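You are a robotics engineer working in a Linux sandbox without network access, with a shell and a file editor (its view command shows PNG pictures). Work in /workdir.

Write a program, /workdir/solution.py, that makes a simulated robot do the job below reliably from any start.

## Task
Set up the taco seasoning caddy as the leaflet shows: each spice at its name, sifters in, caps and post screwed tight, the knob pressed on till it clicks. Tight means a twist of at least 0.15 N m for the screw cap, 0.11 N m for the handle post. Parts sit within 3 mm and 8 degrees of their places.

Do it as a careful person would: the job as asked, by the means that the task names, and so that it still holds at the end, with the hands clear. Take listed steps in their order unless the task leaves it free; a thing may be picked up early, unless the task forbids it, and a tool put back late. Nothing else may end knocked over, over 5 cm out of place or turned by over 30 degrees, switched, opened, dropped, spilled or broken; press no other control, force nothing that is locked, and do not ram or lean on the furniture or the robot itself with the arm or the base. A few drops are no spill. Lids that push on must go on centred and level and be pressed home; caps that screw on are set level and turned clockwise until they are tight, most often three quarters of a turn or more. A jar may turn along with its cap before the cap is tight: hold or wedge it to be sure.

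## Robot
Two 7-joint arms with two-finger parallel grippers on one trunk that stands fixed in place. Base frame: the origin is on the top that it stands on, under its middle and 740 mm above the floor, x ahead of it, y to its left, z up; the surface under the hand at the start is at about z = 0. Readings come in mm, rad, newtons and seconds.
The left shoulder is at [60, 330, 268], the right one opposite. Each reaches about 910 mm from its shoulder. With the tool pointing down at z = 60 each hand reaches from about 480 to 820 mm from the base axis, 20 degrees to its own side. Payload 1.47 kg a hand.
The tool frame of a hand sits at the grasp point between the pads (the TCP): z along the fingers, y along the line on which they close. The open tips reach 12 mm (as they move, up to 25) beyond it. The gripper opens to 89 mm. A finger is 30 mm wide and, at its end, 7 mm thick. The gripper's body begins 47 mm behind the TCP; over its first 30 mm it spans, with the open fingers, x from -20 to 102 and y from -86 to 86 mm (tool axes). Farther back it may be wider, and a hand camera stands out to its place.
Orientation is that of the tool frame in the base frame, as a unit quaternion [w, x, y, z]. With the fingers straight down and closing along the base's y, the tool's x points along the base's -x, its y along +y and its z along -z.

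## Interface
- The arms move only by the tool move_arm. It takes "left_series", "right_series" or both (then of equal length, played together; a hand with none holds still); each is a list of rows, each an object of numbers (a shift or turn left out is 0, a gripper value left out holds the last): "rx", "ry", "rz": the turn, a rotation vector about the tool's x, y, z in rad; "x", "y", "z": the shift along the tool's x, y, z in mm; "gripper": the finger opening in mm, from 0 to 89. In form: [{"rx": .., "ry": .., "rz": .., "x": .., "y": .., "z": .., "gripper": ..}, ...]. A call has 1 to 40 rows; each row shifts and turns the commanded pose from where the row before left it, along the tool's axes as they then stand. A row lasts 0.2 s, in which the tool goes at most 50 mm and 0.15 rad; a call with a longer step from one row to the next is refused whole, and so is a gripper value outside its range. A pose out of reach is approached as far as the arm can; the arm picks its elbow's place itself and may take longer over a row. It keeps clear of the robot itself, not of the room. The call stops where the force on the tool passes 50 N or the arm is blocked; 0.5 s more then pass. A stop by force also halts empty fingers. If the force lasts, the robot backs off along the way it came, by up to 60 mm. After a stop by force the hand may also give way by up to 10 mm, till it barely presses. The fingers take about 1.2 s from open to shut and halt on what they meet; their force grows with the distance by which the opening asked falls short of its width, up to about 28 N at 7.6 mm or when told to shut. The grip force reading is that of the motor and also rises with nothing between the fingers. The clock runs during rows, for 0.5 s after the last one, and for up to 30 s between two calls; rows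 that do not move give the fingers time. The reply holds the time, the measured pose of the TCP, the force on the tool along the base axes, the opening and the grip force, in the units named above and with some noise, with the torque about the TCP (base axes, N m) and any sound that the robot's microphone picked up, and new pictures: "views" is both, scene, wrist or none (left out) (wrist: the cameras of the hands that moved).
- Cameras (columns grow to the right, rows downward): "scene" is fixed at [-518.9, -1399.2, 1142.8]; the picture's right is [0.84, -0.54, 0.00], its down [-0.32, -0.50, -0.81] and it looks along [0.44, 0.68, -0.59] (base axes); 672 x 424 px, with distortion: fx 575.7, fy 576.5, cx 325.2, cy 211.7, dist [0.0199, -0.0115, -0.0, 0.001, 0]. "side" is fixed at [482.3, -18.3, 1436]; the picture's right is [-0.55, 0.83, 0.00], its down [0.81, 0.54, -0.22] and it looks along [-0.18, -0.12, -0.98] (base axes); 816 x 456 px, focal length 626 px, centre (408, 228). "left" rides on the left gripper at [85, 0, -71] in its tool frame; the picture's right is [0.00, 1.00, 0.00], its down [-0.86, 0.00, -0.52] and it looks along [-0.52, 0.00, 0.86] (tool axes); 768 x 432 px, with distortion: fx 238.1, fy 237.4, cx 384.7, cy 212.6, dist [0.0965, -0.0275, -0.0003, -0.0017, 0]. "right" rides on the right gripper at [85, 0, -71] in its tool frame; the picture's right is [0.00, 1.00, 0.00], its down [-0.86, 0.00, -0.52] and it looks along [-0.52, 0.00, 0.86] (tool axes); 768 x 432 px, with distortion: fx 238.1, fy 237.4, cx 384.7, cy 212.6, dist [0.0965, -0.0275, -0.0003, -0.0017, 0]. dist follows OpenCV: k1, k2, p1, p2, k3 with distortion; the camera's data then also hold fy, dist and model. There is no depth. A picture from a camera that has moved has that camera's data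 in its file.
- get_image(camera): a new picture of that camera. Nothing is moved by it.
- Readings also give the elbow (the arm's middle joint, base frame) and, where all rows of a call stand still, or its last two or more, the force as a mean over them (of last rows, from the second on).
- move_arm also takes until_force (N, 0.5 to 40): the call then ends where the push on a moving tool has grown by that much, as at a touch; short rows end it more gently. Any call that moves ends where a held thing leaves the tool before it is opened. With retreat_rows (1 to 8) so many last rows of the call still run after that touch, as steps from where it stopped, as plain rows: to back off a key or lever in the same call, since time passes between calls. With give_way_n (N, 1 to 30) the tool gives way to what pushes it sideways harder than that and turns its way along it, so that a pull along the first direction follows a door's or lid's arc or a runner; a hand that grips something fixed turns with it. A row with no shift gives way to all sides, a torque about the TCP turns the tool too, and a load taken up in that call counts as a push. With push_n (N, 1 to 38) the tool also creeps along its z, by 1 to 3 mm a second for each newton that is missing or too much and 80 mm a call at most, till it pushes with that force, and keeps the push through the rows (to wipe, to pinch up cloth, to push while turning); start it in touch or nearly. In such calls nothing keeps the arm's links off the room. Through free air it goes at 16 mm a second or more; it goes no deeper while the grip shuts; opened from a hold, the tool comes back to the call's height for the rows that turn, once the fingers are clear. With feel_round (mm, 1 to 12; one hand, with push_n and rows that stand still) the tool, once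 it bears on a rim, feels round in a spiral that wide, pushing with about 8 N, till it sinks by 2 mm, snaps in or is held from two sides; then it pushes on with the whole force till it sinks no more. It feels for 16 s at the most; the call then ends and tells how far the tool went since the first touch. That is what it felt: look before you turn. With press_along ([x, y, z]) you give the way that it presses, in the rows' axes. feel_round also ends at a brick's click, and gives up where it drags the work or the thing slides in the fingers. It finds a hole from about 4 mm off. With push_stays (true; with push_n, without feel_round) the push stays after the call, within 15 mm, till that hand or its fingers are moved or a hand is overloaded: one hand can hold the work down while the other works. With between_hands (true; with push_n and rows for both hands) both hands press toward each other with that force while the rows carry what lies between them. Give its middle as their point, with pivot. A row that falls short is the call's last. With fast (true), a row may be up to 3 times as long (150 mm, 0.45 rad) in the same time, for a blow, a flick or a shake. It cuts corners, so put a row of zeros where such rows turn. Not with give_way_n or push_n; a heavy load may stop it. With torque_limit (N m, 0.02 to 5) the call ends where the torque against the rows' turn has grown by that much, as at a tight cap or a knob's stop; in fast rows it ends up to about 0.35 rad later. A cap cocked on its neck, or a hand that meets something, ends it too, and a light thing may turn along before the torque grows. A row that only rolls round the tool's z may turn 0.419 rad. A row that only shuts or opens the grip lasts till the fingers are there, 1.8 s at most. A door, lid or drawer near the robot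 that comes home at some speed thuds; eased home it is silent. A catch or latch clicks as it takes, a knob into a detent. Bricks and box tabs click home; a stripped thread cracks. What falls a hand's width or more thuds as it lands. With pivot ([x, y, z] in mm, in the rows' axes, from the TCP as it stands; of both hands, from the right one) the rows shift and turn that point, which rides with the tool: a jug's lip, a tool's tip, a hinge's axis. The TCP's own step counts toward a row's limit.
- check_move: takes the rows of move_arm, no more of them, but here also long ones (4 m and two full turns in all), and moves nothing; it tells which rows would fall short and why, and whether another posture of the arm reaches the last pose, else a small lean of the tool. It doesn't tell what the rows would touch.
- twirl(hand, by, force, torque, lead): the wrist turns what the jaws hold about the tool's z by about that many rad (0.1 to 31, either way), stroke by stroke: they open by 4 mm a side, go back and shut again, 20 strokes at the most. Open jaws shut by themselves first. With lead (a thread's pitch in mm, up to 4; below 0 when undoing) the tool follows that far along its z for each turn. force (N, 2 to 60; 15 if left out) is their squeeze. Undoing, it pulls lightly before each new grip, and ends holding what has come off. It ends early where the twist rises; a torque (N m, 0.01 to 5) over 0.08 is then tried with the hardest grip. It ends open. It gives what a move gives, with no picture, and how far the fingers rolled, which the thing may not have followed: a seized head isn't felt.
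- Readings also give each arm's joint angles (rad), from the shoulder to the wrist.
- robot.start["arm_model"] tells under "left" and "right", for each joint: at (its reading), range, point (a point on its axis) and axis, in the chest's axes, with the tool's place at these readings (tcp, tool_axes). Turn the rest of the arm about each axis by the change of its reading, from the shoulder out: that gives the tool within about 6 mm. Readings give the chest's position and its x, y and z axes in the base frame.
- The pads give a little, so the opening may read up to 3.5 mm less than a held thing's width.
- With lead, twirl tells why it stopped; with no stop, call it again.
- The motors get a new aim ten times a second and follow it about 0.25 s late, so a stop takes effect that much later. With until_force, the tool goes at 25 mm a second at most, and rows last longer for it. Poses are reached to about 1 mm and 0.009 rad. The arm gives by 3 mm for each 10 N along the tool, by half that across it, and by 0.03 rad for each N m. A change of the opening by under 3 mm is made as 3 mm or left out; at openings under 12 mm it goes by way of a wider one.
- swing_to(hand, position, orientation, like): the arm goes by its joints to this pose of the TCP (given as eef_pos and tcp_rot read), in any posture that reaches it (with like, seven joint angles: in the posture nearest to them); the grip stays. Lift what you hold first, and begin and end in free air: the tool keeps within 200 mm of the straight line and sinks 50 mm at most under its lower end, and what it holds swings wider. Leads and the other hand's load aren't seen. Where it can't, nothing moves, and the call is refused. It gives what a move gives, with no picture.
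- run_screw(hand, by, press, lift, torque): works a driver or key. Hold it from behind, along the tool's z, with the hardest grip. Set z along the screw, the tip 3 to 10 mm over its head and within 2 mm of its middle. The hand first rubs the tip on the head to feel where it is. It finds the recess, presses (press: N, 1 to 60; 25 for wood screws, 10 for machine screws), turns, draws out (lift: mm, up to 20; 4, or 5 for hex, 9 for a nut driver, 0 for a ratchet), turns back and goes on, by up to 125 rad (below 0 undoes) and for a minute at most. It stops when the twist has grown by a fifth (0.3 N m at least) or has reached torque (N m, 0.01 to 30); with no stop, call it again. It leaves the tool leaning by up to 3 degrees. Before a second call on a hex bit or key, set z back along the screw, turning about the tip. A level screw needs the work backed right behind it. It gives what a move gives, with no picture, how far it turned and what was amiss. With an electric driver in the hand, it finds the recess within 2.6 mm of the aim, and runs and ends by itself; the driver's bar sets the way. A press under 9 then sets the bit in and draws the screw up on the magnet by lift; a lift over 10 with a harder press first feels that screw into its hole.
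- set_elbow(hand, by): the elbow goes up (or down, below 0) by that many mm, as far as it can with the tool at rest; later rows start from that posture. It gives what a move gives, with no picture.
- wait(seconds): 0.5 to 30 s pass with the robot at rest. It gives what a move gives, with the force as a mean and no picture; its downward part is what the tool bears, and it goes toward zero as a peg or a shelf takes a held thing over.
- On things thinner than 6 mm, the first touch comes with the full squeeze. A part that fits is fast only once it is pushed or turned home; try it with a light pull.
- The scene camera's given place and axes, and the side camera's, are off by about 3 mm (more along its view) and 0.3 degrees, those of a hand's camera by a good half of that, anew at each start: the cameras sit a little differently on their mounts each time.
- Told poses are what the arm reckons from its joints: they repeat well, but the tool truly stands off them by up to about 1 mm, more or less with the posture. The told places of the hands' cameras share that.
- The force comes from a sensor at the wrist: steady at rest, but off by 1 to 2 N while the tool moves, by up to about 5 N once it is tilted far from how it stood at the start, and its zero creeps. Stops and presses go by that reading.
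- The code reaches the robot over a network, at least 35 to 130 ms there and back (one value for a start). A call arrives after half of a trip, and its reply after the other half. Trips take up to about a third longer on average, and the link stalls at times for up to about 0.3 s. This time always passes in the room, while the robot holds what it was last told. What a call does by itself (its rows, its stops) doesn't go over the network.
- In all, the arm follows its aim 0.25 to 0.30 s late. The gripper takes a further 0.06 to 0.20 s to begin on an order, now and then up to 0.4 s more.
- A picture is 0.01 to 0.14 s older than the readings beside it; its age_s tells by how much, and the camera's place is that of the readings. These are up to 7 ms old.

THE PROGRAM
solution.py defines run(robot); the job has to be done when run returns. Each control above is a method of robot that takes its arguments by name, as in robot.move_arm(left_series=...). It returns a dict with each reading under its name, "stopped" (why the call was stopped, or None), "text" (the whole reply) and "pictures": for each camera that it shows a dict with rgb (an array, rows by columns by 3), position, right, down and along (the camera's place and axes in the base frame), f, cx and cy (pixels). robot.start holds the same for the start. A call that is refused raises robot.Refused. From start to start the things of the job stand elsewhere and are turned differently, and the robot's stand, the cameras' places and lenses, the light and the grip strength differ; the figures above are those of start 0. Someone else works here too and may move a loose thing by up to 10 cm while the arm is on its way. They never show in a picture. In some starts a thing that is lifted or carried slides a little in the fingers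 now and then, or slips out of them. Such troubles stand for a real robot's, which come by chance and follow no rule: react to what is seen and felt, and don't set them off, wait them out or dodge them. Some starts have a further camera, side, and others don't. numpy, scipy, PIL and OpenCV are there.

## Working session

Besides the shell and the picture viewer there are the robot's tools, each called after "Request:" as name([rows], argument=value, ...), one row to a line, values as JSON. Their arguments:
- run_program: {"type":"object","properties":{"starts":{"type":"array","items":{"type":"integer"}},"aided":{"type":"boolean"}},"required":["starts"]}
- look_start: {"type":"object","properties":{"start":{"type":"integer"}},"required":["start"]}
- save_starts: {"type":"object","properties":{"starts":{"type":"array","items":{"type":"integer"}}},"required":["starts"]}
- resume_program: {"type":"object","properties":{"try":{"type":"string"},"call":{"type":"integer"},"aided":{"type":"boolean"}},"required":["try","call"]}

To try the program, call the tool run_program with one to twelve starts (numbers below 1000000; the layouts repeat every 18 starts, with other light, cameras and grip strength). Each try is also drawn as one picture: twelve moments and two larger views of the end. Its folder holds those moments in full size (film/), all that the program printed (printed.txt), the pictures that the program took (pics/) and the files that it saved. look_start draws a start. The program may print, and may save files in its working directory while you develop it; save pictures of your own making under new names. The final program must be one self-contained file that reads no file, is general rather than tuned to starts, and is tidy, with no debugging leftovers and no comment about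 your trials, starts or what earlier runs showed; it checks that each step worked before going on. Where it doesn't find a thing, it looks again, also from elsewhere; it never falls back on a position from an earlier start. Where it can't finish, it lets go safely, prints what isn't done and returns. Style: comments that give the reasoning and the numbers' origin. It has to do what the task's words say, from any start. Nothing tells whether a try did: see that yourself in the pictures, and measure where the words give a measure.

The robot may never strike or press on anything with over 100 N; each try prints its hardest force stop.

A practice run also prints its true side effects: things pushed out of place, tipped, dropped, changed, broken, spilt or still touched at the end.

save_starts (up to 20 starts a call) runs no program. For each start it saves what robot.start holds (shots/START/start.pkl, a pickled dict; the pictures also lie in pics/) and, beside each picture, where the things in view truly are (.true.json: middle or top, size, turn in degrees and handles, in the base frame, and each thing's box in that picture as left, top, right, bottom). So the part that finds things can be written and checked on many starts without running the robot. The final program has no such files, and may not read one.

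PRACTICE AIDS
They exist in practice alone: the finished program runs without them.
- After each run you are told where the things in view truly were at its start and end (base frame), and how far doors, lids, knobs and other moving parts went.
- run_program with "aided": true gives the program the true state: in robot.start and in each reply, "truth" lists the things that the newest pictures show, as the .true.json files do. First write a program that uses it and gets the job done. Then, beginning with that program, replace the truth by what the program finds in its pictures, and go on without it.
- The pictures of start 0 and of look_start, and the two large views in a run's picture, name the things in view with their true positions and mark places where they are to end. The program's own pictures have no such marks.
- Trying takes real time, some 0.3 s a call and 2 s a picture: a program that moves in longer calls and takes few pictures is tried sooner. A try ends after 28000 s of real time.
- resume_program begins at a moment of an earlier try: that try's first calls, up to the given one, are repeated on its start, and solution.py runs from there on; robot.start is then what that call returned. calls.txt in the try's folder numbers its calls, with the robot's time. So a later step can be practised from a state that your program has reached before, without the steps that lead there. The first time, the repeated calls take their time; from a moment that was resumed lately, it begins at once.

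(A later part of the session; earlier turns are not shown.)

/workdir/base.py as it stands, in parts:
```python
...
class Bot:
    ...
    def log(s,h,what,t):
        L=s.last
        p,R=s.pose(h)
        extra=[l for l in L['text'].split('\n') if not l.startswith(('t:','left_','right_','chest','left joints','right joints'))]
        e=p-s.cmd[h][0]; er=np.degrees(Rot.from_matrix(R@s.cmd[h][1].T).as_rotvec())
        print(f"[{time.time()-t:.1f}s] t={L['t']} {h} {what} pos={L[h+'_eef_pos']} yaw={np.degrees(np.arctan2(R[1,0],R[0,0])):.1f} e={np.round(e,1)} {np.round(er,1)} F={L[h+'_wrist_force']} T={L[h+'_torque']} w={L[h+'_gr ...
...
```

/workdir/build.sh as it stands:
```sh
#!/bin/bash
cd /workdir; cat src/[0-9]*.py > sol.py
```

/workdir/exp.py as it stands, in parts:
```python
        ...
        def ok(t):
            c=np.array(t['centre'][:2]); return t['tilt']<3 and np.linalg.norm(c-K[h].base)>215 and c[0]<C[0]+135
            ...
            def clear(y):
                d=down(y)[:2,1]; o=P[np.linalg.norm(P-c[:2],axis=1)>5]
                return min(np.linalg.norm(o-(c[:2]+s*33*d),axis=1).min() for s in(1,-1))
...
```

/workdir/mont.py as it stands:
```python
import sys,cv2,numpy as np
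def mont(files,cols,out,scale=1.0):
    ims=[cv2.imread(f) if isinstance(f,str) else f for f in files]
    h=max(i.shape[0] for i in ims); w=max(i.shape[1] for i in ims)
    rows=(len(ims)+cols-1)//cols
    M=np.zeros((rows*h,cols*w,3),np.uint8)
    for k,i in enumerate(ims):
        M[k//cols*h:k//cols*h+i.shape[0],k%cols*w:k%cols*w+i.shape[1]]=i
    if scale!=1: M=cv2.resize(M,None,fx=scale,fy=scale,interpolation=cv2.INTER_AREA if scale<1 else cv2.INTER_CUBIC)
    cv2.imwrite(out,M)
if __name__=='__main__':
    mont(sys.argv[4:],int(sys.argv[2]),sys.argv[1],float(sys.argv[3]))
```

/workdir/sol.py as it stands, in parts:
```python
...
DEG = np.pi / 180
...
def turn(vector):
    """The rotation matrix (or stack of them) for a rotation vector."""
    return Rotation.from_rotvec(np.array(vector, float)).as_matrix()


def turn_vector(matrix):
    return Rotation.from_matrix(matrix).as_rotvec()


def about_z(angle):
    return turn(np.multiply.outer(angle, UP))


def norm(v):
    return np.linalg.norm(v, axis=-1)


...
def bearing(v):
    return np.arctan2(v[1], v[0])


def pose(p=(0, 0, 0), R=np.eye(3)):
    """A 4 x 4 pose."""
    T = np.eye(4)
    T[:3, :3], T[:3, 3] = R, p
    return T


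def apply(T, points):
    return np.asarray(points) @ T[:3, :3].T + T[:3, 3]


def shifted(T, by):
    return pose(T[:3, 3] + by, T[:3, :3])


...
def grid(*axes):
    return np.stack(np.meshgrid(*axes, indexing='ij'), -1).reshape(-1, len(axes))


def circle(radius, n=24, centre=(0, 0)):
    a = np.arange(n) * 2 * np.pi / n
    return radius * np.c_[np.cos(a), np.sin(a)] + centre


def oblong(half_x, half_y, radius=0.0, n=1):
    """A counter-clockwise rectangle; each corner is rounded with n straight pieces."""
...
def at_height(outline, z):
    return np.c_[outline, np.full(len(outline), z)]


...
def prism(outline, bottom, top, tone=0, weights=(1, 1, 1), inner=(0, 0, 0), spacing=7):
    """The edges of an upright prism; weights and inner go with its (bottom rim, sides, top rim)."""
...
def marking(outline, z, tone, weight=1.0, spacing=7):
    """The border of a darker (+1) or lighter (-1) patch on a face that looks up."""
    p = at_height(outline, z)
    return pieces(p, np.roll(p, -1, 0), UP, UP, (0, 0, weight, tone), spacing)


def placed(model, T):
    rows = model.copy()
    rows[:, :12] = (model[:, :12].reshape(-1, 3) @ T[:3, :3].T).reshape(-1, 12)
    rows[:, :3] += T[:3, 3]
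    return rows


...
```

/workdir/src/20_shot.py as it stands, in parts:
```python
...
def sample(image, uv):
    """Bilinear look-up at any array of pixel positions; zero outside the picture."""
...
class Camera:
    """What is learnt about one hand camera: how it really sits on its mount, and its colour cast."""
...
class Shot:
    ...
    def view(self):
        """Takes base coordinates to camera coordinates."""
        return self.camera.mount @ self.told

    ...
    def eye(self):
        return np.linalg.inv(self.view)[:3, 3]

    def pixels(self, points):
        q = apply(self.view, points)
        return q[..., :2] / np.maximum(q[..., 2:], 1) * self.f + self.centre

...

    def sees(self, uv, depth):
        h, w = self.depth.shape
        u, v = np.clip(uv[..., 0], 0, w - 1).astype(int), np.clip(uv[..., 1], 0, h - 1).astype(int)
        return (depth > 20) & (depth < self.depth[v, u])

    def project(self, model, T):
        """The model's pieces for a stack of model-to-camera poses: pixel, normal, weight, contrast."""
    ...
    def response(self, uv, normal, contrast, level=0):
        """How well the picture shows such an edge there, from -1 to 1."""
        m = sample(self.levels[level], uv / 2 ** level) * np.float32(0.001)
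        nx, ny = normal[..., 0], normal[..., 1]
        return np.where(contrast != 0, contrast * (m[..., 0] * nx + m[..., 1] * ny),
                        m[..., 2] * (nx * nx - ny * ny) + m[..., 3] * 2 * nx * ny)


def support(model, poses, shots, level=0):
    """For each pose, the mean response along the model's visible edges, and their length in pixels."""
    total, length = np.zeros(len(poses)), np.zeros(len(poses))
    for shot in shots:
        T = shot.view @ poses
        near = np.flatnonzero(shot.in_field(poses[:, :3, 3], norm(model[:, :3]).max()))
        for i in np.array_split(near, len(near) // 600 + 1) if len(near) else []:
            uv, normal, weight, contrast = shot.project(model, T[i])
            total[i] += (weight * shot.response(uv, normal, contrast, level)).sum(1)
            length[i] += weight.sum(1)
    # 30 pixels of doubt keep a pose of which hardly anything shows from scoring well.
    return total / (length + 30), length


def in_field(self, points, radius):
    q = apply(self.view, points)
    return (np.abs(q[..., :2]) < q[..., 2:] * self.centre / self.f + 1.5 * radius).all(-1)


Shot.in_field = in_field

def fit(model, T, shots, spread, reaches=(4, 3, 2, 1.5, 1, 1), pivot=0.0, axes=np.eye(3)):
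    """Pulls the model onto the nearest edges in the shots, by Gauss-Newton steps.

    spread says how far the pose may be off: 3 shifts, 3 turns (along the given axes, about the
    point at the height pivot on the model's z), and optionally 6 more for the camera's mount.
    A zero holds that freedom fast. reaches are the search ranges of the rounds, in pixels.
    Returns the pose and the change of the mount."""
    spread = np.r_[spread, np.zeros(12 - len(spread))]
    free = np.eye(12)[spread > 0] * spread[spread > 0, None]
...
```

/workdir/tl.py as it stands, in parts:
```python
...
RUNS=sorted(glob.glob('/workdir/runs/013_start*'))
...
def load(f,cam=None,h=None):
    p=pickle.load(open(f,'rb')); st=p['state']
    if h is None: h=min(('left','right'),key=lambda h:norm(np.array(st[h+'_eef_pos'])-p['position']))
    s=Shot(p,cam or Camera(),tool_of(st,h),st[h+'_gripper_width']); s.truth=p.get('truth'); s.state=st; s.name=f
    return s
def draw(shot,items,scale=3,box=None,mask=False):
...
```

View /workdir/tmp/m.png

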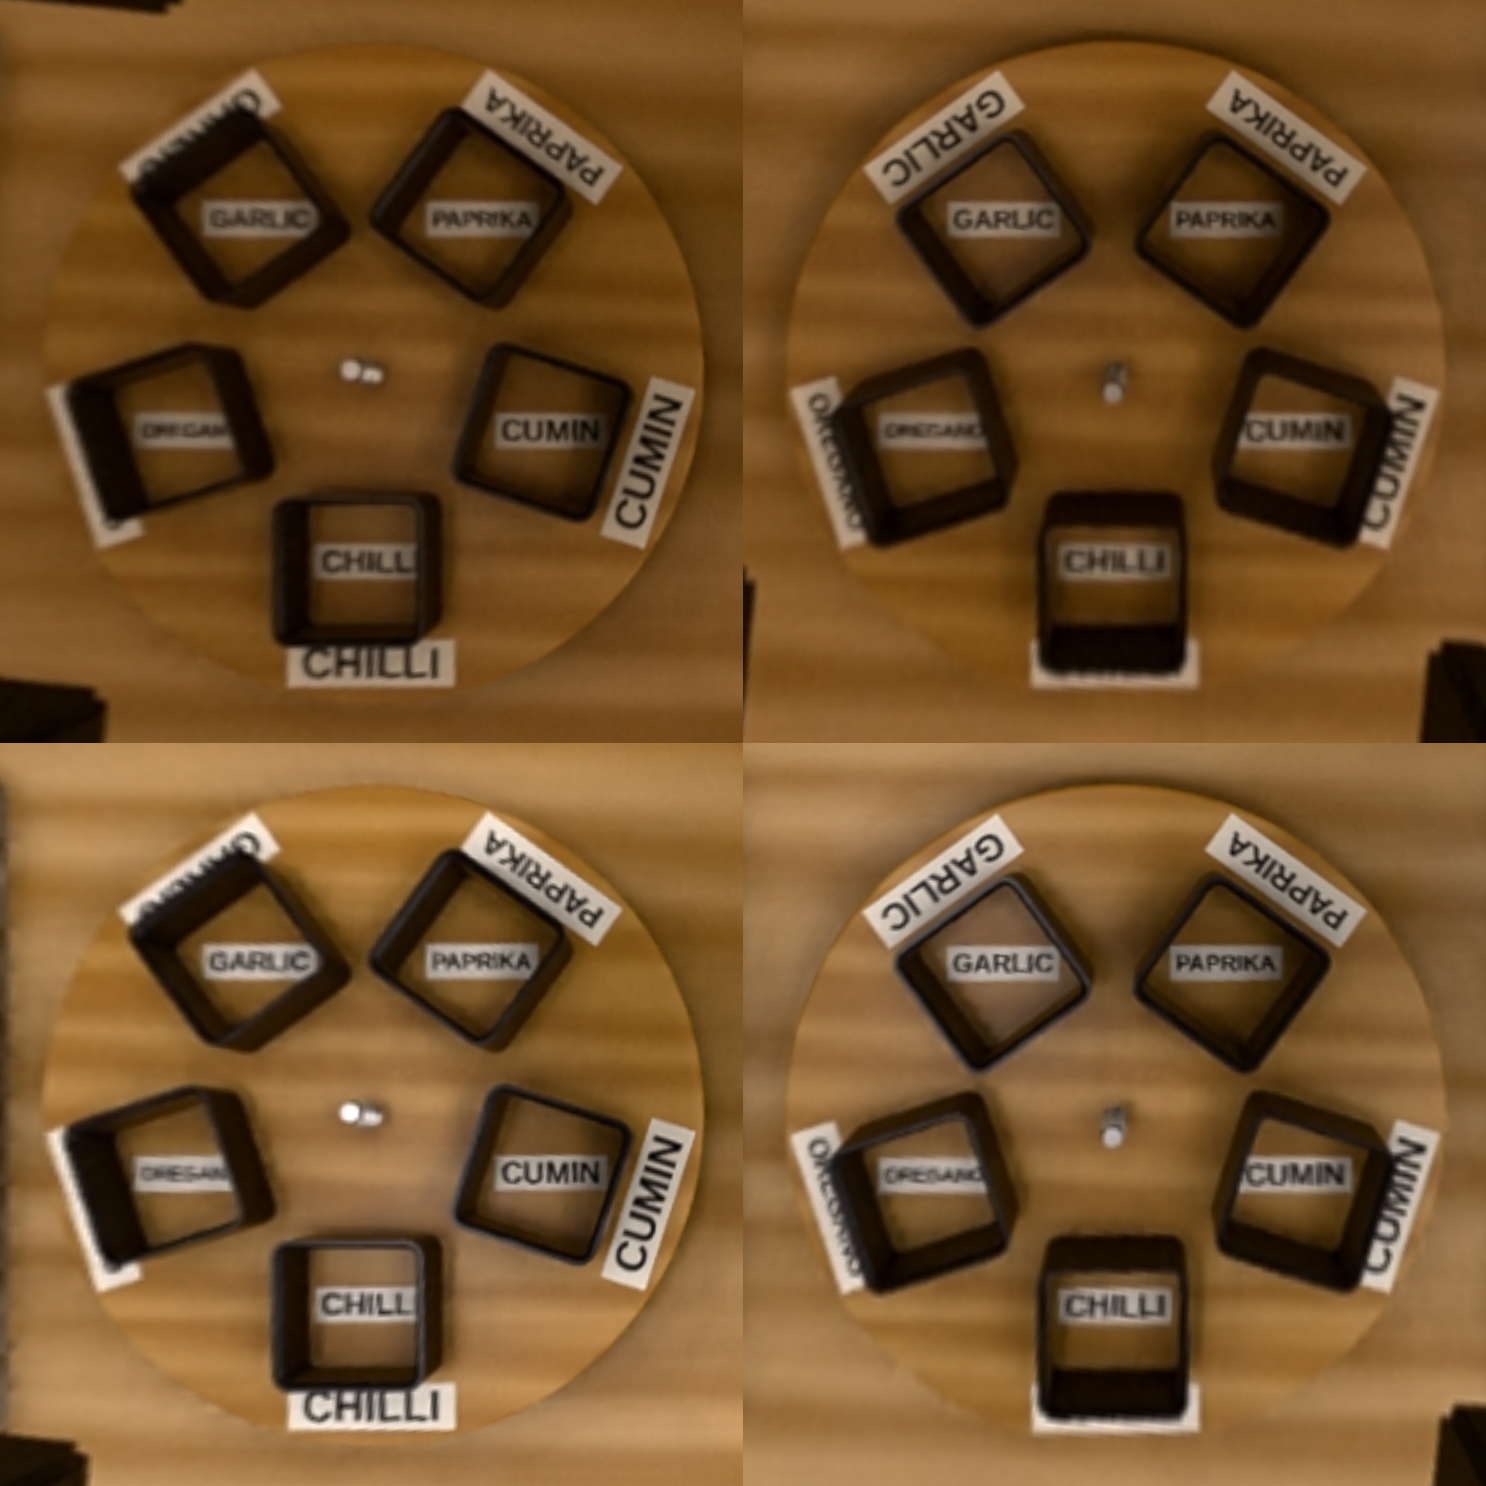

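```bash
cd /workdir && cat > src/15_models.py <<'E'

# ---------------------------------------------------------------- the things (measured on the product)
# A part's frame has its origin in the middle of its foot, z up its axis. The caddy's origin lies on
# the table under its stud, x towards a pocket.

FLOOR = 22.0            # height of the pockets' floor
MAT = 7.0               # thickness of the two mats
POCKETS = [pose(R=about_z(k * 72 * DEG)) @ pose((66, 0, FLOOR)) for k in range(5)]


def caddy_model():
    pocket = np.vstack([prism(oblong(24.8, 24.8, 6.5, 2), 0, 16, 1, (1, 0, 1), spacing=12),
                        prism(oblong(21.8, 21.8, 4, 2)[::-1], 0, 16, 1, (1, 0, 1), spacing=12),
                        marking(oblong(8, 29) + (36, 0), 0, -1, spacing=12)])
    return np.vstack([placed(pocket, T) for T in POCKETS] + [marking(circle(115, 48), FLOOR, 0, 0.5, 20)])


def jar_model():
    """The glass hardly shows; what does is the block of spice, the disc on it and the four labels."""
    label = marking(oblong(14.15, 6.6), 21.2, -1, 1.5, 5)
    on_face = pose((0, 0, 39.5), turn((90 * DEG, 0, 0)))
    return np.vstack([prism(oblong(19.5, 19.5, 5), 1.5, 56.5, 0, (0.7, 1, 0.7)),
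                      marking(circle(15.5, 16), 68, 0, 0.3), marking(circle(17, 16), 82, 0, 0.3)]
                     + [placed(label, pose(R=about_z(k * 90 * DEG)) @ on_face) for k in range(4)])


CADDY = caddy_model()
MODELS = dict(
    jar=jar_model(),
    sifter=np.vstack([prism(circle(17), 7, 13, -1, (0.7, 0.7, 1), (0, 0, 0.5))]),
    cap=prism(circle(21.5), 0, 23, 1, (0.6, 1, 1), (0, 0, 0.3)),
    knob=prism(circle(18), 0, 24, 0),
    post=np.vstack([prism(circle(11, 16), 0, 127, 0, (1, 1, 1), spacing=14), prism(circle(5, 12), 127, 137, 0, (0, 1, 1), (0, 0, 1))]))

E
python3 - <<'E'
import re
s=open('/workdir/src/20_shot.py').read()
s=s.replace('''    """For each pose, the mean response along the model's visible edges, and their length in pixels."""''','''    """For each pose: the mean response along the model's visible edges, and the root of their length
    in pixels. The first says how well it fits; the product of the two, how sure that is."""''')
s=s.replace("return total / (length + 30), length","return total / (length + 30), np.sqrt(length)")
a=s.index("def in_field(self"); b=s.index("def fit(")
s=s[:a]+s[b:]
s=s.replace("    def sees(self",'''    def in_field(self, points, radius):
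        q = apply(self.view, points)
        return (np.abs(q[..., :2]) < q[..., 2:] * self.centre / self.f + 1.5 * radius).all(-1)

    def sees(self''')
open('/workdir/src/20_shot.py','w').write(s)
E
./build.sh; cat > t1.py <<'E'
from tl import *
np.set_printoptions(suppress=True)
out={}
for run in RUNS:
  for h in('left','right'):
    cam=Camera(); A=[load(f'{run}/{h}_A{k}.pkl',cam,h) for k in range(5)]; K=[load(f'{run}/{h}_K{k}.pkl',cam,h) for k in range(4)]
    t=time.time()
    g=grid(np.arange(220,500,9),np.arange(-330,330,9),np.arange(0,72,9)*DEG)
    P=np.tile(np.eye(4),(len(g),1,1)); P[:,:2,3]=g[:,:2]; P[:,:3,:3]=about_z(g[:,2])
    s=np.prod(support(CADDY[::4],P,A[2:],2),0)
    o=np.argsort(-s)[:6]
    c=[fit(CADDY,P[i],A,(8,8,0,0,0,.1),(6,4,3,2))[0] for i in o]; s2=np.prod(support(CADDY,np.array(c),A),0)
    T=c[s2.argmax()]; t1=time.time()-t
    T,M=fit(CADDY,T,A[2:]+K,(3,3,.4,0,0,.03,1.7,1.7,3,.004,.004,.004),(5,4,3,2,1.5,1,1,1)); cam.mount=M
    far=norm(g[:,:2]-T[:2,3])>20
    print(run[-3:],h,s[o[0]].round(1),s[far].max().round(1),s2.max().round(1),T[:3,3].round(2),(bearing(T[:,0])/DEG%72).round(2),M[:3,3].round(1),(turn_vector(M[:3,:3])/DEG).round(2),support(CADDY,T[None],K)[0].round(2),round(t1,1))
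    out[run[-3:],h]=(M,T)
pickle.dump(out,open('tmp/cal.pkl','wb'))
E
python3 t1.py
cat >> tl.py <<'E'
np.set_printoptions(suppress=True,linewidth=200)
KIND={'shaker':'jar','insert':'sifter','cap':'cap','post':'post'}
def kind_of(t): return KIND[t['name'].split()[-1]]
def tpose(t):
    return pose(np.array(t['centre'],float)-[0,0,t['size'][2]/2],about_z(t['yaw']*DEG))
def cam_of(run,h):
    c=Camera(); c.mount=pickle.load(open('/workdir/tmp/cal.pkl','rb'))[run[-3:],h][0]; return c
E
cat > t2.py <<'E'
from tl import *
ims=[]
for run,gs in ((RUNS[6],(0,1,2)),(RUNS[4],(0,1,2))):
  cam=cam_of(run,'left')
  for n in gs:
    for k in (0,1,2):
        s=load(f'{run}/left_G{n}_{k}.pkl',cam,'left'); g=load(f'{run}/left_G{n}_2.pkl',cam,'left')
        t=min(g.truth,key=lambda t:norm(t['centre']-g.tool[:3,3])); T=tpose(t)
        if k==0: print(t)
        ims.append(cv2.resize(draw(s,[(MODELS['jar'],T)] if n!=1 else [],5,(t['centre'],55)),(260,260)))
mont(ims,6,'tmp/m.png')
E
python3 t2.py | head -2
```

```text
102 left 14.1 4.5 38.6 [345.1  -49.31   0.09] 36.04 [-1.   0.5 -0.7] [-0.04 -0.05  0.26] [0.55] 0.5
102 right 18.1 6.0 39.7 [344.98 -50.78   0.49] 35.99 [-0.6 -0.1 -1.5] [ 0.16 -0.07  0.22] [0.58] 0.5
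103 left 10.7 4.9 26.7 [346.14 -99.81  -0.45] 36.02 [-2.  -2.9  5.6] [ 0.26 -0.12  0.06] [0.54] 0.5
103 right 14.6 5.3 31.0 [ 345.4  -100.01    0.47] 36.01 [-0.1 -1.   5.6] [-0.03  0.   -0.01] [0.56] 0.5
104 left 16.1 5.6 36.1 [295.19 -50.69  -0.13] 35.99 [-2.7 -0.1  2.4] [ 0.02  0.   -0.24] [0.56] 0.5
104 right 17.4 5.6 42.2 [294.49 -50.16   0.69] 36.09 [ 0.1 -0.3  2.7] [ 0.17 -0.18  0.07] [0.59] 0.5
105 left 19.6 5.7 45.6 [344.59 200.47   0.44] 36.07 [-0.4 -0.4 -0.6] [ 0.01 -0.1  -0.06] [0.56] 0.5
105 right 9.1 5.0 23.1 [345.82 199.73   0.07] 35.93 [-0.3 -0.6  1.6] [-0.14  0.03 -0.32] [0.58] 0.5
106 left 11.5 5.2 42.2 [345.37  -0.05  -0.09] 36.1 [ 1.2 -1.5 -0.9] [ 0.    0.05 -0.08] [0.55] 0.5
106 right 12.8 5.3 42.0 [345.09  -0.92  -0.07] 35.82 [-1.1 -0.2 -0.7] [-0.09  0.12 -0.05] [0.57] 0.5
107 left 18.0 5.4 40.7 [344.79   0.98   0.37] 35.97 [-0.4 -0.6  2.3] [-0.31 -0.24 -0.01] [0.55] 0.5
107 right 18.2 5.5 41.5 [345.27   0.54  -0.39] 36.04 [ 0.8 -2.3  0.9] [-0.01  0.05 -0.16] [0.58] 0.5
116 left 10.4 5.0 36.6 [ 345.   -100.45   -0.2 ] 35.93 [ 0.2 -0.5  1.3] [ 0.11  0.01 -0.16] [0.56] 0.5
116 right 14.1 6.0 46.0 [344.29 -99.37   0.41] 36.16 [ 0.3  1.1 -0.2] [ 0.03 -0.17  0.13] [0.58] 0.5
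117 left 17.3 5.1 35.4 [343.73   0.26  -1.24] 36.14 [-1.  -1.3  2. ] [-0.33 -0.06  0.05] [0.55] 0.5
117 right 13.8 5.7 31.6 [345.14   0.32  -0.  ] 36.02 [-0.7  0.6  4.7] [ 0.02  0.1  -0.17] [0.58] 0.5
118 left 18.6 6.4 40.4 [345.93  99.67  -3.38] 36.0 [-0.1  1.4 -1.2] [-0.53  0.06 -0.2 ] [0.55] 0.5
118 right 15.2 5.6 33.5 [345.11 100.48   0.07] 35.84 [1.1 1.4 1.7] [ 0.2   0.11 -0.37] [0.57] 0.5
119 left 12.8 5.6 36.4 [ 344.8  -100.28   -0.36] 35.91 [-0.9 -1.6  0.6] [-0.01 -0.13  0.09] [0.56] 0.5
119 right 15.9 5.9 38.3 [345.5  -99.51  -0.27] 36.04 [ 0.2 -1.8  2.7] [-0.17 -0.09  0.03] [0.58] 0.5
120 left 14.9 5.2 37.6 [345.15 -50.36   0.23] 36.13 [0.7 0.4 0.1] [0.1  0.03 0.24] [0.52] 0.5
120 right 14.3 6.6 43.6 [345.11 -48.65   1.12] 36.22 [-0.1 -1.9  0.2] [0.02 0.   0.21] [0.57] 0.5
132 left 10.5 5.5 33.6 [346.25  -1.53  -0.36] 35.85 [ 0.3 -0.4 -3.9] [-0.06 -0.16 -0.47] [0.52] 0.5
132 right 13.0 5.4 42.5 [345.61   0.51   0.8 ] 35.94 [0.5 0.7 0.8] [-0.12  0.11  0.1 ] [0.57] 0.5
{'name': 'cumin shaker', 'centre': [325.0, 248.0, 48.0], 'size': [42.0, 42.0, 82.0], 'yaw': -166.0, 'tilt': 0, 'foot_top_z': [7.0, 89.0]}
{'name': 'paprika shaker', 'centre': [302.0, 127.0, 48.0], 'size': [42.0, 42.0, 82.0], 'yaw': 70.0, 'tilt': 0, 'foot_top_z': [7.0, 89.0]}
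```

View /workdir/tmp/m.png

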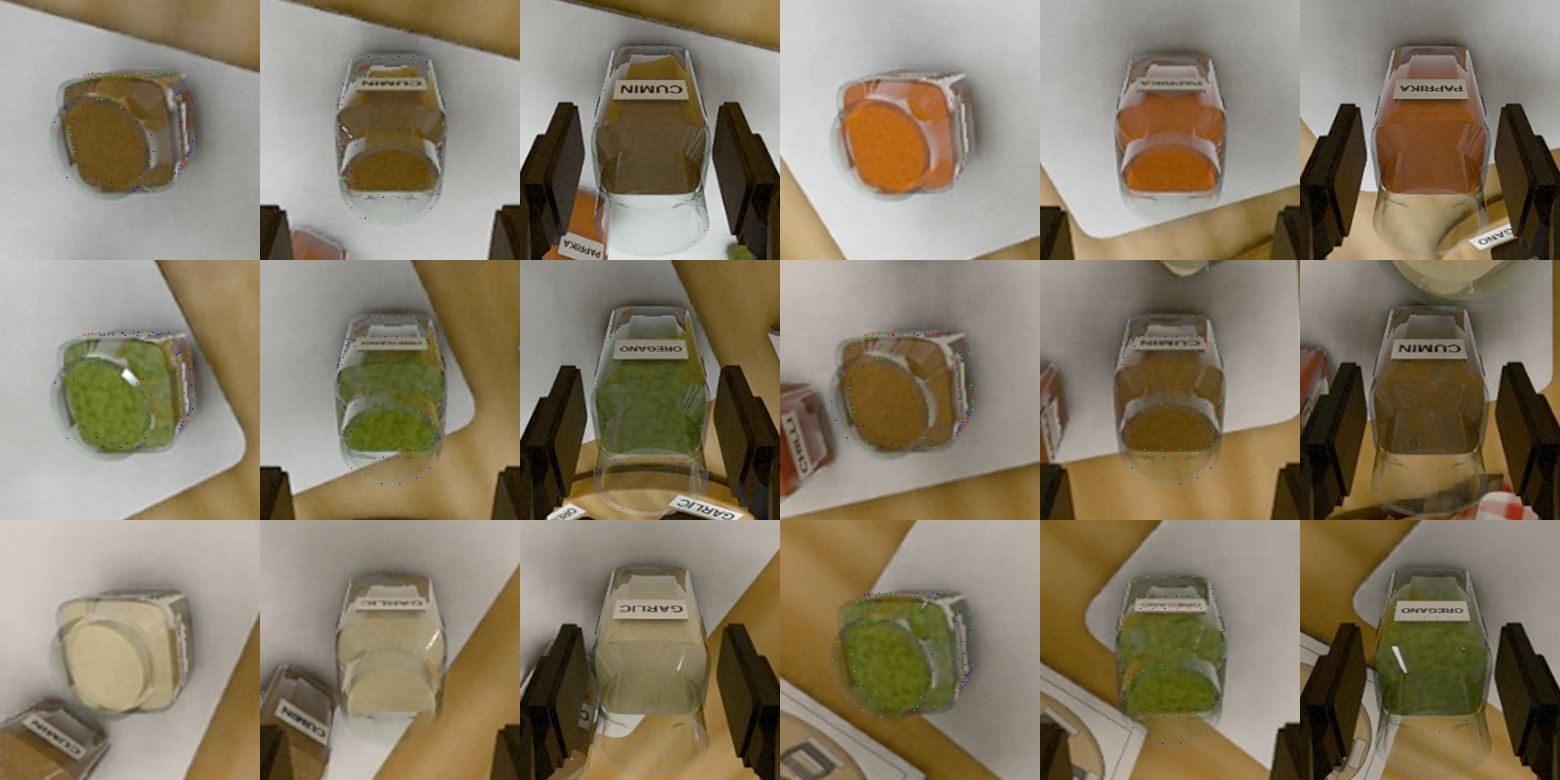

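```bash
cd /workdir && sed -i 's/fit(CADDY,T,A\[2:\]+K,(3,3,.4,/fit(CADDY,T,K,(3,3,0,/' t1.py && python3 t1.py | awk '{print $1,$2,$6,$7,$8,$9,$10,$11,$12,$13,$14,$15,$16,$17,$18,$19}' | head -8
cat > t2.py <<'E'
from tl import *
import os
rng=np.random.default_rng(0)
R={}
for run in RUNS:
 for h in('left','right'):
  cam=cam_of(run,h)
  for n in range(5):
    if not os.path.exists(f'{run}/{h}_G{n}_3.pkl'): continue
    S=[load(f'{run}/{h}_G{n}_{k}.pkl',cam,h) for k in range(3)]; g=S[2]
    t=min(g.truth,key=lambda t:norm(t['centre']-g.tool[:3,3])); T=tpose(t); k=kind_of(t)
    if norm(T[:2,3]-g.tool[:2,3])>3: continue
    T[2,3]=t['foot_top_z'][0]
    T0=shifted(T,rng.normal(0,1.5,3))@pose(R=about_z(rng.normal(0,.06)))
    for tag,SS,sp in(('01',S[:2],.1),('012',S,.1),('012up',S,0)):
        F,_=fit(MODELS[k],T0,SS,(3,3,3,sp,sp,.1*(k=='jar')),pivot=t['size'][2]/2)
        c=(0,0,t['size'][2]/2); d=g.tool[:3,:3].T@(apply(F,c)-apply(T,c)); r=g.tool[:3,:3].T@turn_vector(F[:3,:3]@T[:3,:3].T)/DEG
        R.setdefault((k,tag),[]).append(np.r_[d,r[:2],r[2]*(k=='jar'),support(MODELS[k],F[None],SS)[0]])
for k,v in R.items():
    v=np.array(v); print(k,len(v),'\n  mean',v.mean(0).round(2),'\n  sd  ',v.std(0).round(2),'\n  max ',np.abs(v).max(0).round(2),v[:,-1].min().round(2))
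E
python3 t2.py
```

```text
102 left [345.11 -49.31 0. ] 35.82 [-1.1 -0.2 -0.7] [-0.2 -0. 0.05] [0.55] 0.5 
102 right [344.97 -50.77 0. ] 35.74 [-0.7 -1.1 -1.8] [-0.11 -0.04 0. ] [0.58] 0.5
103 left [346.12 -99.82 0. ] 36.0 [-2.3 -3.6 6. ] [ 0.16 -0.05 0.07] [0.54]
103 right [ 345.44 -100.01 0. ] 36.07 [-0.2 -1.4 5.3] [-0.17 0.04 0.05] [0.56] 0.5
104 left [295.19 -50.7 0. ] 36.28 [-2. -0.4 2.5] [-0.02 -0.18 -0.01] [0.56] 0.5 
104 right [294.51 -50.18 0. ] 35.97 [-0.4 -0.7 2.1] [-0.01 -0.05 -0.01] [0.59] 0.5 
105 left [344.53 200.47 0. ] 36.11 [-0.7 -0.9 -0.7] [-0.15 -0.02 -0. ] [0.56] 0.5
105 right [345.82 199.74 0. ] 36.23 [ 0.1 -0.8 1.6] [-0.19 -0.09 -0.04] [0.58] 0.5
('jar', '01') 49 
  mean [ 0.27  0.22 -1.41 -0.75  0.73 -0.52  0.33] 
  sd   [0.88 0.78 1.32 0.96 1.5  2.19 0.08] 
  max  [2.52 1.87 4.14 2.84 3.42 6.21 0.48] 0.14
('jar', '012') 49 
  mean [ 0.42  0.13 -1.22 -0.39  0.5  -0.27  0.38] 
  sd   [0.68 0.65 1.04 0.76 0.89 1.02 0.09] 
  max  [2.36 1.99 2.9  1.98 2.12 3.36 0.5 ] 0.14
('jar', '012up') 49 
  mean [ 0.36  0.05 -1.27  0.    0.   -0.06  0.37] 
  sd   [0.65 0.62 1.09 0.   0.   1.07 0.09] 
  max  [1.95 1.88 3.16 0.01 0.01 3.48 0.49] 0.11
('cap', '01') 35 
  mean [-0.03 -0.24  0.53  0.26 -0.64  0.    0.69] 
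  sd   [0.47 0.54 0.35 0.42 0.78 0.   0.02] 
  max  [1.   1.24 1.16 1.13 2.55 0.   0.71] 0.62
('cap', '012') 35 
  mean [-0.17 -0.09  0.06 -0.01  0.3   0.    0.62] 
  sd   [0.52 0.52 0.44 0.36 0.9  0.   0.04] 
  max  [1.58 1.01 1.75 0.82 2.74 0.   0.68] 0.43
('cap', '012up') 35 
  mean [-0.2  -0.09  0.12 -0.    0.    0.    0.62] 
  sd   [0.49 0.52 0.37 0.01 0.01 0.   0.05] 
  max  [1.26 1.02 1.15 0.02 0.02 0.   0.68] 0.41
('sifter', '01') 22 
  mean [ 0.06 -0.17 -1.05  1.68 -1.83  0.    0.71] 
  sd   [0.48 0.5  0.63 0.5  0.75 0.   0.01] 
  max  [1.17 0.96 2.36 3.01 3.93 0.   0.73] 0.69
('sifter', '012') 22 
  mean [ 0.13 -0.   -1.17  0.47 -0.95  0.    0.7 ] 
  sd   [0.43 0.48 0.41 0.57 0.56 0.   0.03] 
  max  [0.91 0.81 1.86 1.79 1.98 0.   0.74] 0.57
('sifter', '012up') 22 
  mean [ 0.29  0.03 -1.32 -0.   -0.    0.    0.69] 
  sd   [0.4  0.46 0.47 0.01 0.01 0.   0.04] 
  max  [0.93 0.8  2.21 0.02 0.05 0.   0.74] 0.55
```

```bash
cd /workdir && cat > t3.py <<'E'
from tl import *
import os
D={}
for run in RUNS[::2]+RUNS[1:4:2]:
 for h in('left','right'):
  cam=cam_of(run,h)
  for f in glob.glob(f'{run}/{h}_G?_[012].pkl')+glob.glob(f'{run}/{h}_A[123].pkl'):
    s=load(f,cam,h); s.rgb=None; s.levels=s.levels[:1]
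    for t in s.truth:
        if t['tilt']>1: continue
        T=tpose(t); T[2,3]=t['foot_top_z'][0]; q=apply(s.view,t['centre'])
        if norm(q)<360 and s.sees(s.pixels(t['centre']),q[2]): D.setdefault(kind_of(t),{}).setdefault(s,[]).append(T)
def score(k,m):
    a=b=0
    for s,Ts in D[k].items():
        uv,n,w,c=s.project(m,s.view@np.array(Ts)); w=w*(np.abs(apply(s.view,Ts[0][:3,3])[2])/200); a+=(w*s.response(uv,n,c)).sum(); b+=w.sum()
    return a/max(b,1)
def scan(k,name,f,*axes):
    g=grid(*axes); s=np.array([score(k,f(*x)) for x in g]); i=np.abs(s).argmax()
    print(k,name,'best',g[i],s[i].round(2),'median',np.median(s).round(2),flush=True)
ar=np.arange
if __name__=='__main__':
  for tone in(0,1):
    scan('jar',f'sides t{tone}',lambda h,r:prism(oblong(h,h,r,2),2,57,tone,(0,1,0)),ar(18,22.1,.5),[2,4,6,8])
    scan('jar',f'bottom t{tone}',lambda h,z:prism(oblong(h,h,5,2),z,57,tone,(1,0,0)),ar(18,22.1,1),ar(0,9,1.5))
    scan('jar',f'top outline t{tone}',lambda h,z:prism(oblong(h,h,4,2),0,z,tone,(0,0,1)),ar(17,22.1,1),ar(52,66,1.5))
  scan('jar','top inner',lambda h,z:prism(oblong(h,h,4,2),0,z,0,(0,0,0),(0,0,1)),ar(17,22.1,1),ar(50,66,1.5))
  scan('jar','ring hi',lambda r,z:marking(circle(r),z,0),ar(13,19,.75),ar(78,85,2))
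  scan('jar','ring lo',lambda r,z:marking(circle(r),z,0),ar(13,19,.75),ar(64,74,2))
  lab=lambda hx,hy,z,d:np.vstack([placed(marking(oblong(hx,hy),d,-1,1,5),pose(R=about_z(k*90*DEG))@pose((0,0,z),turn((90*DEG,0,0)))) for k in range(4)])
  scan('jar','label',lambda hx,d:lab(hx,6.6,39.5,d),ar(13.5,15.6,.5),ar(20.5,22.6,.5))
  scan('jar','label',lambda hy,z:lab(14.3,hy,z,21.3),ar(5.5,7.6,.5),ar(38,42.1,.5))
  scan('sifter','top',lambda r,z:prism(circle(r),7,z,-1,(0,0,1)),ar(16.5,18,.25),ar(12,15,.5))
  scan('sifter','top inner',lambda r,z:prism(circle(r),7,z,-1,(0,0,0),(0,0,1)),ar(16,18,.5),ar(12,15,.5))
  scan('sifter','bottom',lambda r,z:prism(circle(r),z,13,-1,(1,0,0)),ar(16.5,18,.5),ar(6,12,.5))
  scan('sifter','hole',lambda r,z:marking(circle(r,8),z,1),ar(1,3,.25),ar(12,15,1))
  scan('cap','top',lambda r,z:prism(circle(r),0,z,1,(0,0,1)),ar(20.5,22.5,.25),ar(21,25,.5))
  scan('cap','bot',lambda r,z:prism(circle(r),z,23,1,(1,0,0)),ar(20.5,22.5,.25),ar(-1,3,.5))
  for tone in(0,1): scan('post','side',lambda r:prism(circle(r),5,120,tone,(0,1,0)),ar(9.5,12,.25))
  for tone in(0,1): scan('post','top',lambda r,z:prism(circle(r),5,z,tone,(0,0,1)),ar(9.5,12,.5),ar(122,130,1))
  for tone in(0,1): scan('post','bot',lambda r,z:prism(circle(r),z,127,tone,(1,0,0)),ar(9.5,12,.5),ar(-2,4,1))
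  for tone in(0,1): scan('post','pin',lambda r,z:marking(circle(r,12),z,tone),ar(3,6,.5),ar(134,140,1))
  for tone in(0,1): scan('post','pin side',lambda r:prism(circle(r,12),127,136,tone,(0,1,0)),ar(3,6,.5))
E
time python3 t3.py
```

```text
jar sides t0 best [20.5  6. ] 0.46 median 0.35
jar bottom t0 best [20.  0.] 0.44 median 0.35
jar top outline t0 best [19. 58.] 0.44 median 0.26
jar sides t1 best [21.5  8. ] 0.29 median 0.24
jar bottom t1 best [21.  0.] 0.41 median 0.23
jar top outline t1 best [21. 61.] 0.28 median 0.12
jar top inner best [20.  57.5] 0.4 median 0.2
jar ring hi best [15.25 84.  ] 0.28 median 0.19
jar ring lo best [15.25 66.  ] 0.19 median 0.16
jar label best [14.  20.5] 0.31 median 0.24
jar label best [ 6.5 40.5] 0.34 median 0.25
sifter top best [17.25 14.  ] 0.65 median 0.58
sifter top inner best [17.5 14. ] 0.69 median 0.61
sifter bottom best [16.5  7.5] 0.6 median 0.54
sifter hole best [ 1.75 14.  ] 0.55 median 0.4
cap top best [21.25 23.  ] 0.61 median 0.52
cap bot best [21.25  0.5 ] 0.64 median 0.59
post side best [10.75] 0.52 median 0.46
post side best [10.75] 0.47 median 0.42
post top best [ 11. 126.] 0.23 median 0.12
post top best [ 10. 129.] 0.1 median 0.06
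post bot best [11.  1.] 0.67 median 0.55
post bot best [11.  1.] 0.64 median 0.54
post pin best [  5. 136.] 0.38 median 0.23
post pin best [  3.5 138. ] 0.21 median -0.05
post pin side best [4.5] 0.26 median 0.2
post pin side best [5.] 0.09 median 0.06
real	0m14.307s
user	0m14.414s
sys	0m1.235s
```

```bash
cd /workdir && python3 - <<'E'
s=open('/workdir/src/15_models.py').read()
a=s.index("def jar_model"); 
s=s[:a]+'''def jar_model():
    """Clear glass: what shows is the body as far up as the spice goes, the mouth and the four labels."""
    label = marking(oblong(14.15, 6.6), 21.0, -1, 2, 5)
    on_face = pose((0, 0, 40.2), turn((90 * DEG, 0, 0)))
    return np.vstack([prism(oblong(20.5, 20.5, 6, 2), 0.3, 57.5, 0, (1, 1, 0)),
                      marking(oblong(19.6, 19.6, 4, 2), 57.5, 0, 0.7), marking(circle(15.2, 16), 82.5, 0, 0.5)]
                     + [placed(label, pose(R=about_z(k * 90 * DEG)) @ on_face) for k in range(4)])


CADDY = caddy_model()
MODELS = dict(
    jar=jar_model(),
    sifter=np.vstack([prism(circle(17.25), 7.5, 13.7, -1, (0.7, 0.7, 1), (0, 0, 0.5)), marking(circle(1.75, 6), 13.7, 1)]),
    cap=prism(circle(21.4), 0.3, 23, 1, (1, 1, 1), (0, 0, 0.3)),
    knob=prism(circle(18), 0, 24, 0),
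    post=np.vstack([prism(circle(10.9, 16), 0.5, 126.5, 0, (2, 1, 1), spacing=14), prism(circle(4.8, 12), 127, 136.5, 0, (0, 1, 1), (0, 0, 1))]))

'''
open('/workdir/src/15_models.py','w').write(s)
E
./build.sh; python3 t2.py | grep -A3 -E "jar|sifter', '012up"
```

```text
('jar', '01') 49 
  mean [ 0.24  0.28 -0.24 -0.23  0.21 -0.59  0.37] 
  sd   [0.72 0.71 1.14 0.71 0.8  1.25 0.08] 
  max  [2.31 1.75 3.61 2.   4.07 4.48 0.49] 0.2
('jar', '012') 49 
  mean [ 0.22  0.13 -0.3  -0.02  0.16 -0.14  0.42] 
  sd   [0.64 0.63 0.62 0.43 0.67 1.3  0.08] 
  max  [1.88 2.01 2.18 1.83 3.09 6.39 0.53] 0.16
('jar', '012up') 49 
  mean [ 0.17  0.1  -0.34 -0.    0.   -0.06  0.42] 
  sd   [0.62 0.59 0.63 0.   0.   1.24 0.07] 
  max  [1.89 1.9  2.25 0.01 0.01 7.09 0.52] 0.16
--
('sifter', '012up') 22 
  mean [-0.06 -0.01 -0.24 -0.   -0.    0.    0.69] 
  sd   [0.38 0.47 0.45 0.01 0.01 0.   0.03] 
  max  [0.88 0.87 1.16 0.02 0.05 0.   0.74] 0.57
```

```bash
cd /workdir && cat > t4.py <<'E'
from tl import *
import os
rng=np.random.default_rng(0); ims=[];L=[]
for run in RUNS:
  h='left'; cam=cam_of(run,h)
  for n in range(5):
    if not os.path.exists(f'{run}/{h}_G{n}_3.pkl'): continue
    S=[load(f'{run}/{h}_G{n}_{k}.pkl',cam,h) for k in range(3)]; g=S[2]
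    t=min(g.truth,key=lambda t:norm(t['centre']-g.tool[:3,3])); T=tpose(t); k=kind_of(t)
    if norm(T[:2,3]-g.tool[:2,3])>3: continue
    T[2,3]=t['foot_top_z'][0]
    F,_=fit(MODELS[k],T,S,(3,3,3,.1,.1,.1),pivot=41)
    c=(0,0,41); d=g.tool[:3,:3].T@(apply(F,c)-apply(T,c)); r=g.tool[:3,:3].T@turn_vector(F[:3,:3]@T[:3,:3].T)/DEG
    sc=support(MODELS[k],F[None],S)[0][0]
    if sc<0.33 or norm(d[:2])>1.5 or norm(r)>2.5:
        print(run[-3:],n,t['name'],d.round(1),r.round(1),sc.round(2))
        if len(ims)<15: ims+=[cv2.resize(draw(s,[(MODELS['jar'],F)],[5,4,2][i],(t['centre'],55)),(260,260),interpolation=cv2.INTER_AREA) for i,s in enumerate(S)]
mont(ims,6,'tmp/m.png')
E
python3 t4.py
```

```text
103 2 garlic shaker [ 0.3  1.1 -0.6] [-0.6  0.6 -0.6] 0.33
117 0 cumin shaker [ 0.8  1.7 -0.3] [-0.2  0.8  0.3] 0.46
117 3 cumin shaker [1.2 1.3 0.1] [-0.1  0.5 -0. ] 0.46
132 0 paprika shaker [ 1.7  0.3 -0.3] [-0.6  0.4 -1.6] 0.46
132 1 paprika shaker [1.7 0.4 0.1] [-0.6  0.2 -2. ] 0.45
```

View /workdir/tmp/m.png

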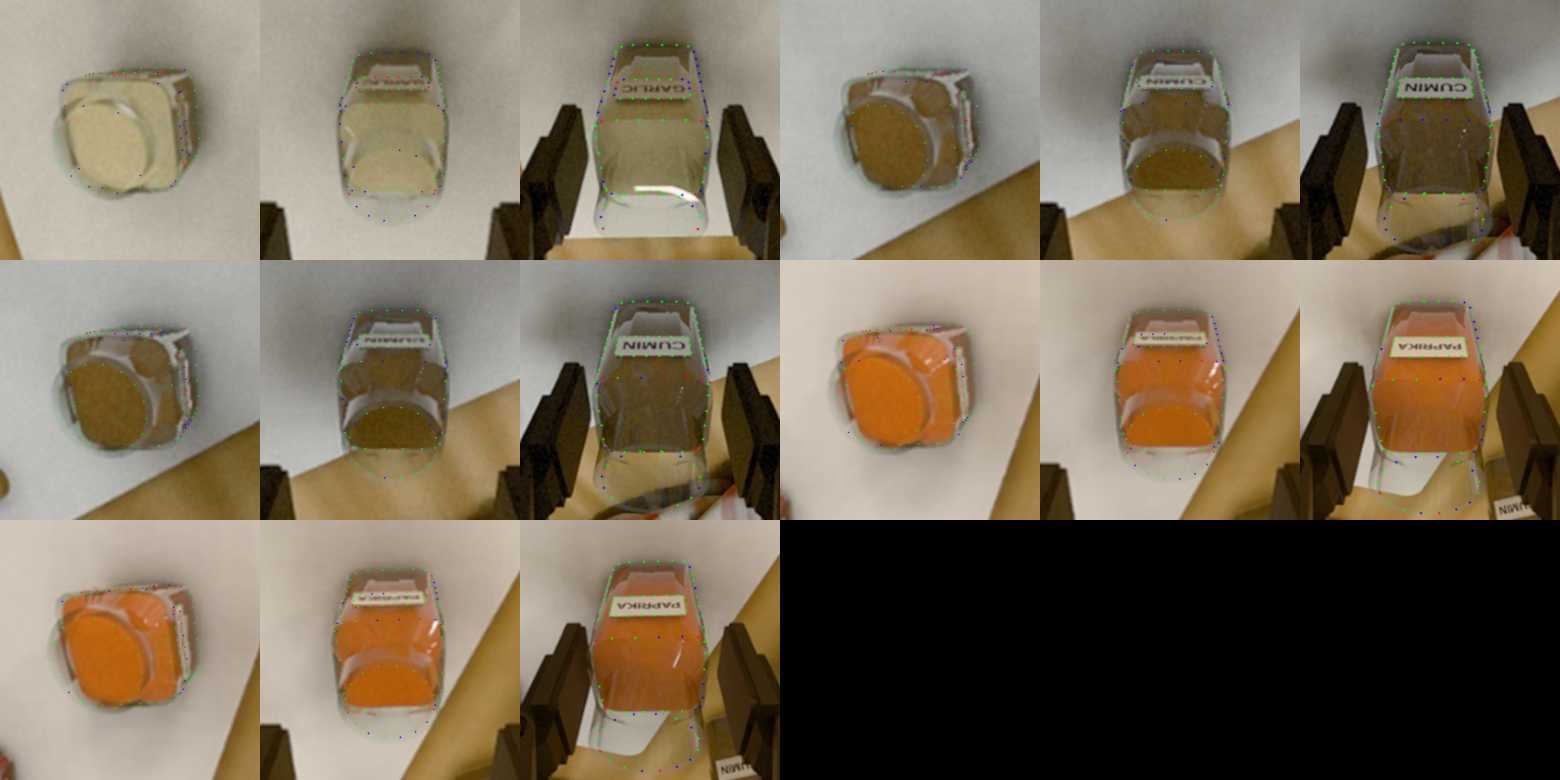

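```bash
cd /workdir && cat > t5.py <<'E'
from tl import *
D={}
PR=dict(jar=grid((-9,0,9),(-9,0,9),(54,)),sifter=at_height(circle(12.5,9),13.5),cap=at_height(circle(11,9),18),post=grid((0,),(0,),np.linspace(20,115,9)))
for run in RUNS:
 for h in('left','right'):
  cam=cam_of(run,h); A=[load(f'{run}/{h}_A{k}.pkl',cam,h) for k in range(5)]
  px=np.vstack([s.rgb[::4,::4][s.clear[::4,::4]] for s in A]).astype(float)
  m=(px[:,0]>px[:,1])&(px[:,1]>px[:,2])&(px[:,2]<0.6*px[:,0])&(px[:,0]>50); wood=np.median(px[m],0)
  print(run[-3:],h,wood,m.mean().round(2),end=' | ')
  for s in A+[load(f,cam,h) for f in glob.glob(f'{run}/{h}_G?_[012].pkl')]:
    for t in s.truth:
        if t['tilt']>1: continue
        k=kind_of(t); P=apply(tpose(t),PR[k]); uv=s.pixels(P); ok=s.sees(uv,apply(s.view,P)[:,2])
        if ok.all() and norm(P[0]-s.eye)<420:
            f=np.log((np.median(sample(s.rgb,uv),0)+8)/(wood+8))
            D.setdefault(t['name'],[]).append([f.mean(),f[0]-f[1],(f[0]+f[1])/2-f[2]])
print()
for k,v in D.items():
    v=np.array(v); print(k.ljust(15),len(v),np.median(v,0).round(2),np.percentile(v,2,0).round(2),np.percentile(v,98,0).round(2))
E
python3 t5.py
```

```text
102 left [137. 102.  54.] 0.54 | 102 right [145. 110.  62.] 0.57 | 103 left [118.  84.  36.] 0.56 | 103 right [126.  84.  36.] 0.66 | 104 left [119.  89.  43.] 0.53 | 104 right [138. 106.  57.] 0.55 | 105 left [138. 106.  51.] 0.55 | 105 right [125.  96.  48.] 0.52 | 106 left [123.  86.  38.] 0.59 | 106 right [124.  96.  47.] 0.58 | 107 left [115.  81.  34.] 0.58 | 107 right [134.  98.  48.] 0.62 | 116 left [139. 109.  63.] 0.5 | 116 right [163. 120.  69.] 0.57 | 117 left [123.  92.  47.] 0.55 | 117 right [122.  93.  50.] 0.57 | 118 left [131.  96.  44.] 0.58 | 118 right [152. 116.  58.] 0.57 | 119 left [142.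 114.  56.] 0.52 | 119 right [153. 118.  61.] 0.56 | 120 left [122.  89.  41.] 0.55 | 120 right [156. 115.  60.] 0.59 | 132 left [128.  88.  36.] 0.62 | 132 right [136. 100.  45.] 0.6 | 
cumin shaker    93 [-0.49  0.02  0.15] [-0.97 -0.03 -0.06] [-0.28  0.12  0.58]
handle post     40 [-0.27  0.05  0.41] [-0.63  0.    0.1 ] [-0.05  0.1   0.73]
paprika shaker  109 [-0.37  0.44  0.68] [-0.7   0.36  0.43] [-0.12  0.52  1.23]
garlic shaker   112 [ 0.41 -0.21 -0.43] [-0.13 -0.23 -0.54] [ 0.66 -0.17 -0.29]
oregano shaker  106 [-0.31 -0.37  0.09] [-1.02 -0.42 -0.09] [-0.09 -0.32  0.42]
screw cap       598 [-1.13 -0.2  -0.59] [-1.9  -0.33 -0.78] [-0.5  -0.02 -0.27]
sifter insert   581 [ 0.73 -0.25 -0.68] [ 0.29 -0.28 -0.78] [ 0.88 -0.24 -0.6 ]
chilli shaker   71 [-0.57  0.72  0.26] [-0.99  0.51  0.01] [-0.32  1.03  0.68]
```

```bash
cd /workdir && python3 - <<'E'
import pickle,glob,os,numpy as np
for run in sorted(glob.glob('runs/013_start*')):
    fs=sorted(glob.glob(run+'/*.pkl'),key=os.path.getmtime); fs=sorted(fs,key=lambda f:pickle.load(open(f,'rb'))['state']['t'])
    seen=[];out=[]
    for f in fs:
        p=pickle.load(open(f,'rb')); b=os.path.basename(f)[:-4]; h=b.split('_')[0]; tcp=np.array(p['state'][h+'_eef_pos'])
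        for t in p['truth']:
            c=np.array(t['centre'])
            if b.split('_')[1][0]=='A': seen.append((t['name'],c)); continue
            if not any(n==t['name'] and np.linalg.norm(c-d)<6 for n,d in seen):
                if b[-1] in'34567' and np.linalg.norm(c-tcp)<45: continue
                out.append((b,t['name'][:6],c.astype(int).tolist(),t['tilt'])); seen.append((t['name'],c))
    print(run[-3:],out, [l.strip()[:60] for l in open(run+'/log.txt') if l.startswith(('DROP','MOVED','MISS'))])
E
```

```text
102 [] []
103 [('right_G2_2', 'screw ', [431, -331, 19], 0), ('right_G3_0', 'screw ', [442, -315, 19], 0)] ['MISSED']
104 [] []
105 [] []
106 [] []
107 [('left_G4_1', 'paprik', [283, 209, 48], 0)] ['DROP paprika shaker 3 stopped in row 5 (left hand): the held', 'MOVED paprika shaker [270.0, 265.0, 48.0] [[283.0, 209.0, 48']
116 [('left_G4_2', 'paprik', [379, 91, 48], 0)] ['MISSED']
117 [('left_D4', 'garlic', [236, 184, 48], 0)] ['DROP garlic shaker 0 stopped in row 5 (left hand): the held ']
118 [] []
119 [('left_D0', 'paprik', [146, -57, 21], 90), ('left_D3', 'garlic', [264, 111, 48], 0)] ['DROP paprika shaker 0 stopped in row 6 (left hand): the held', 'MOVED paprika shaker [177.0, 59.0, 41.0] [[146.0, -57.0, 21.', 'DROP garlic shaker 0 stopped in row 6 (left hand): the held ']
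120 [] []
132 [] ['DROP paprika shaker 0 stopped in row 6 (left hand): the held']
```

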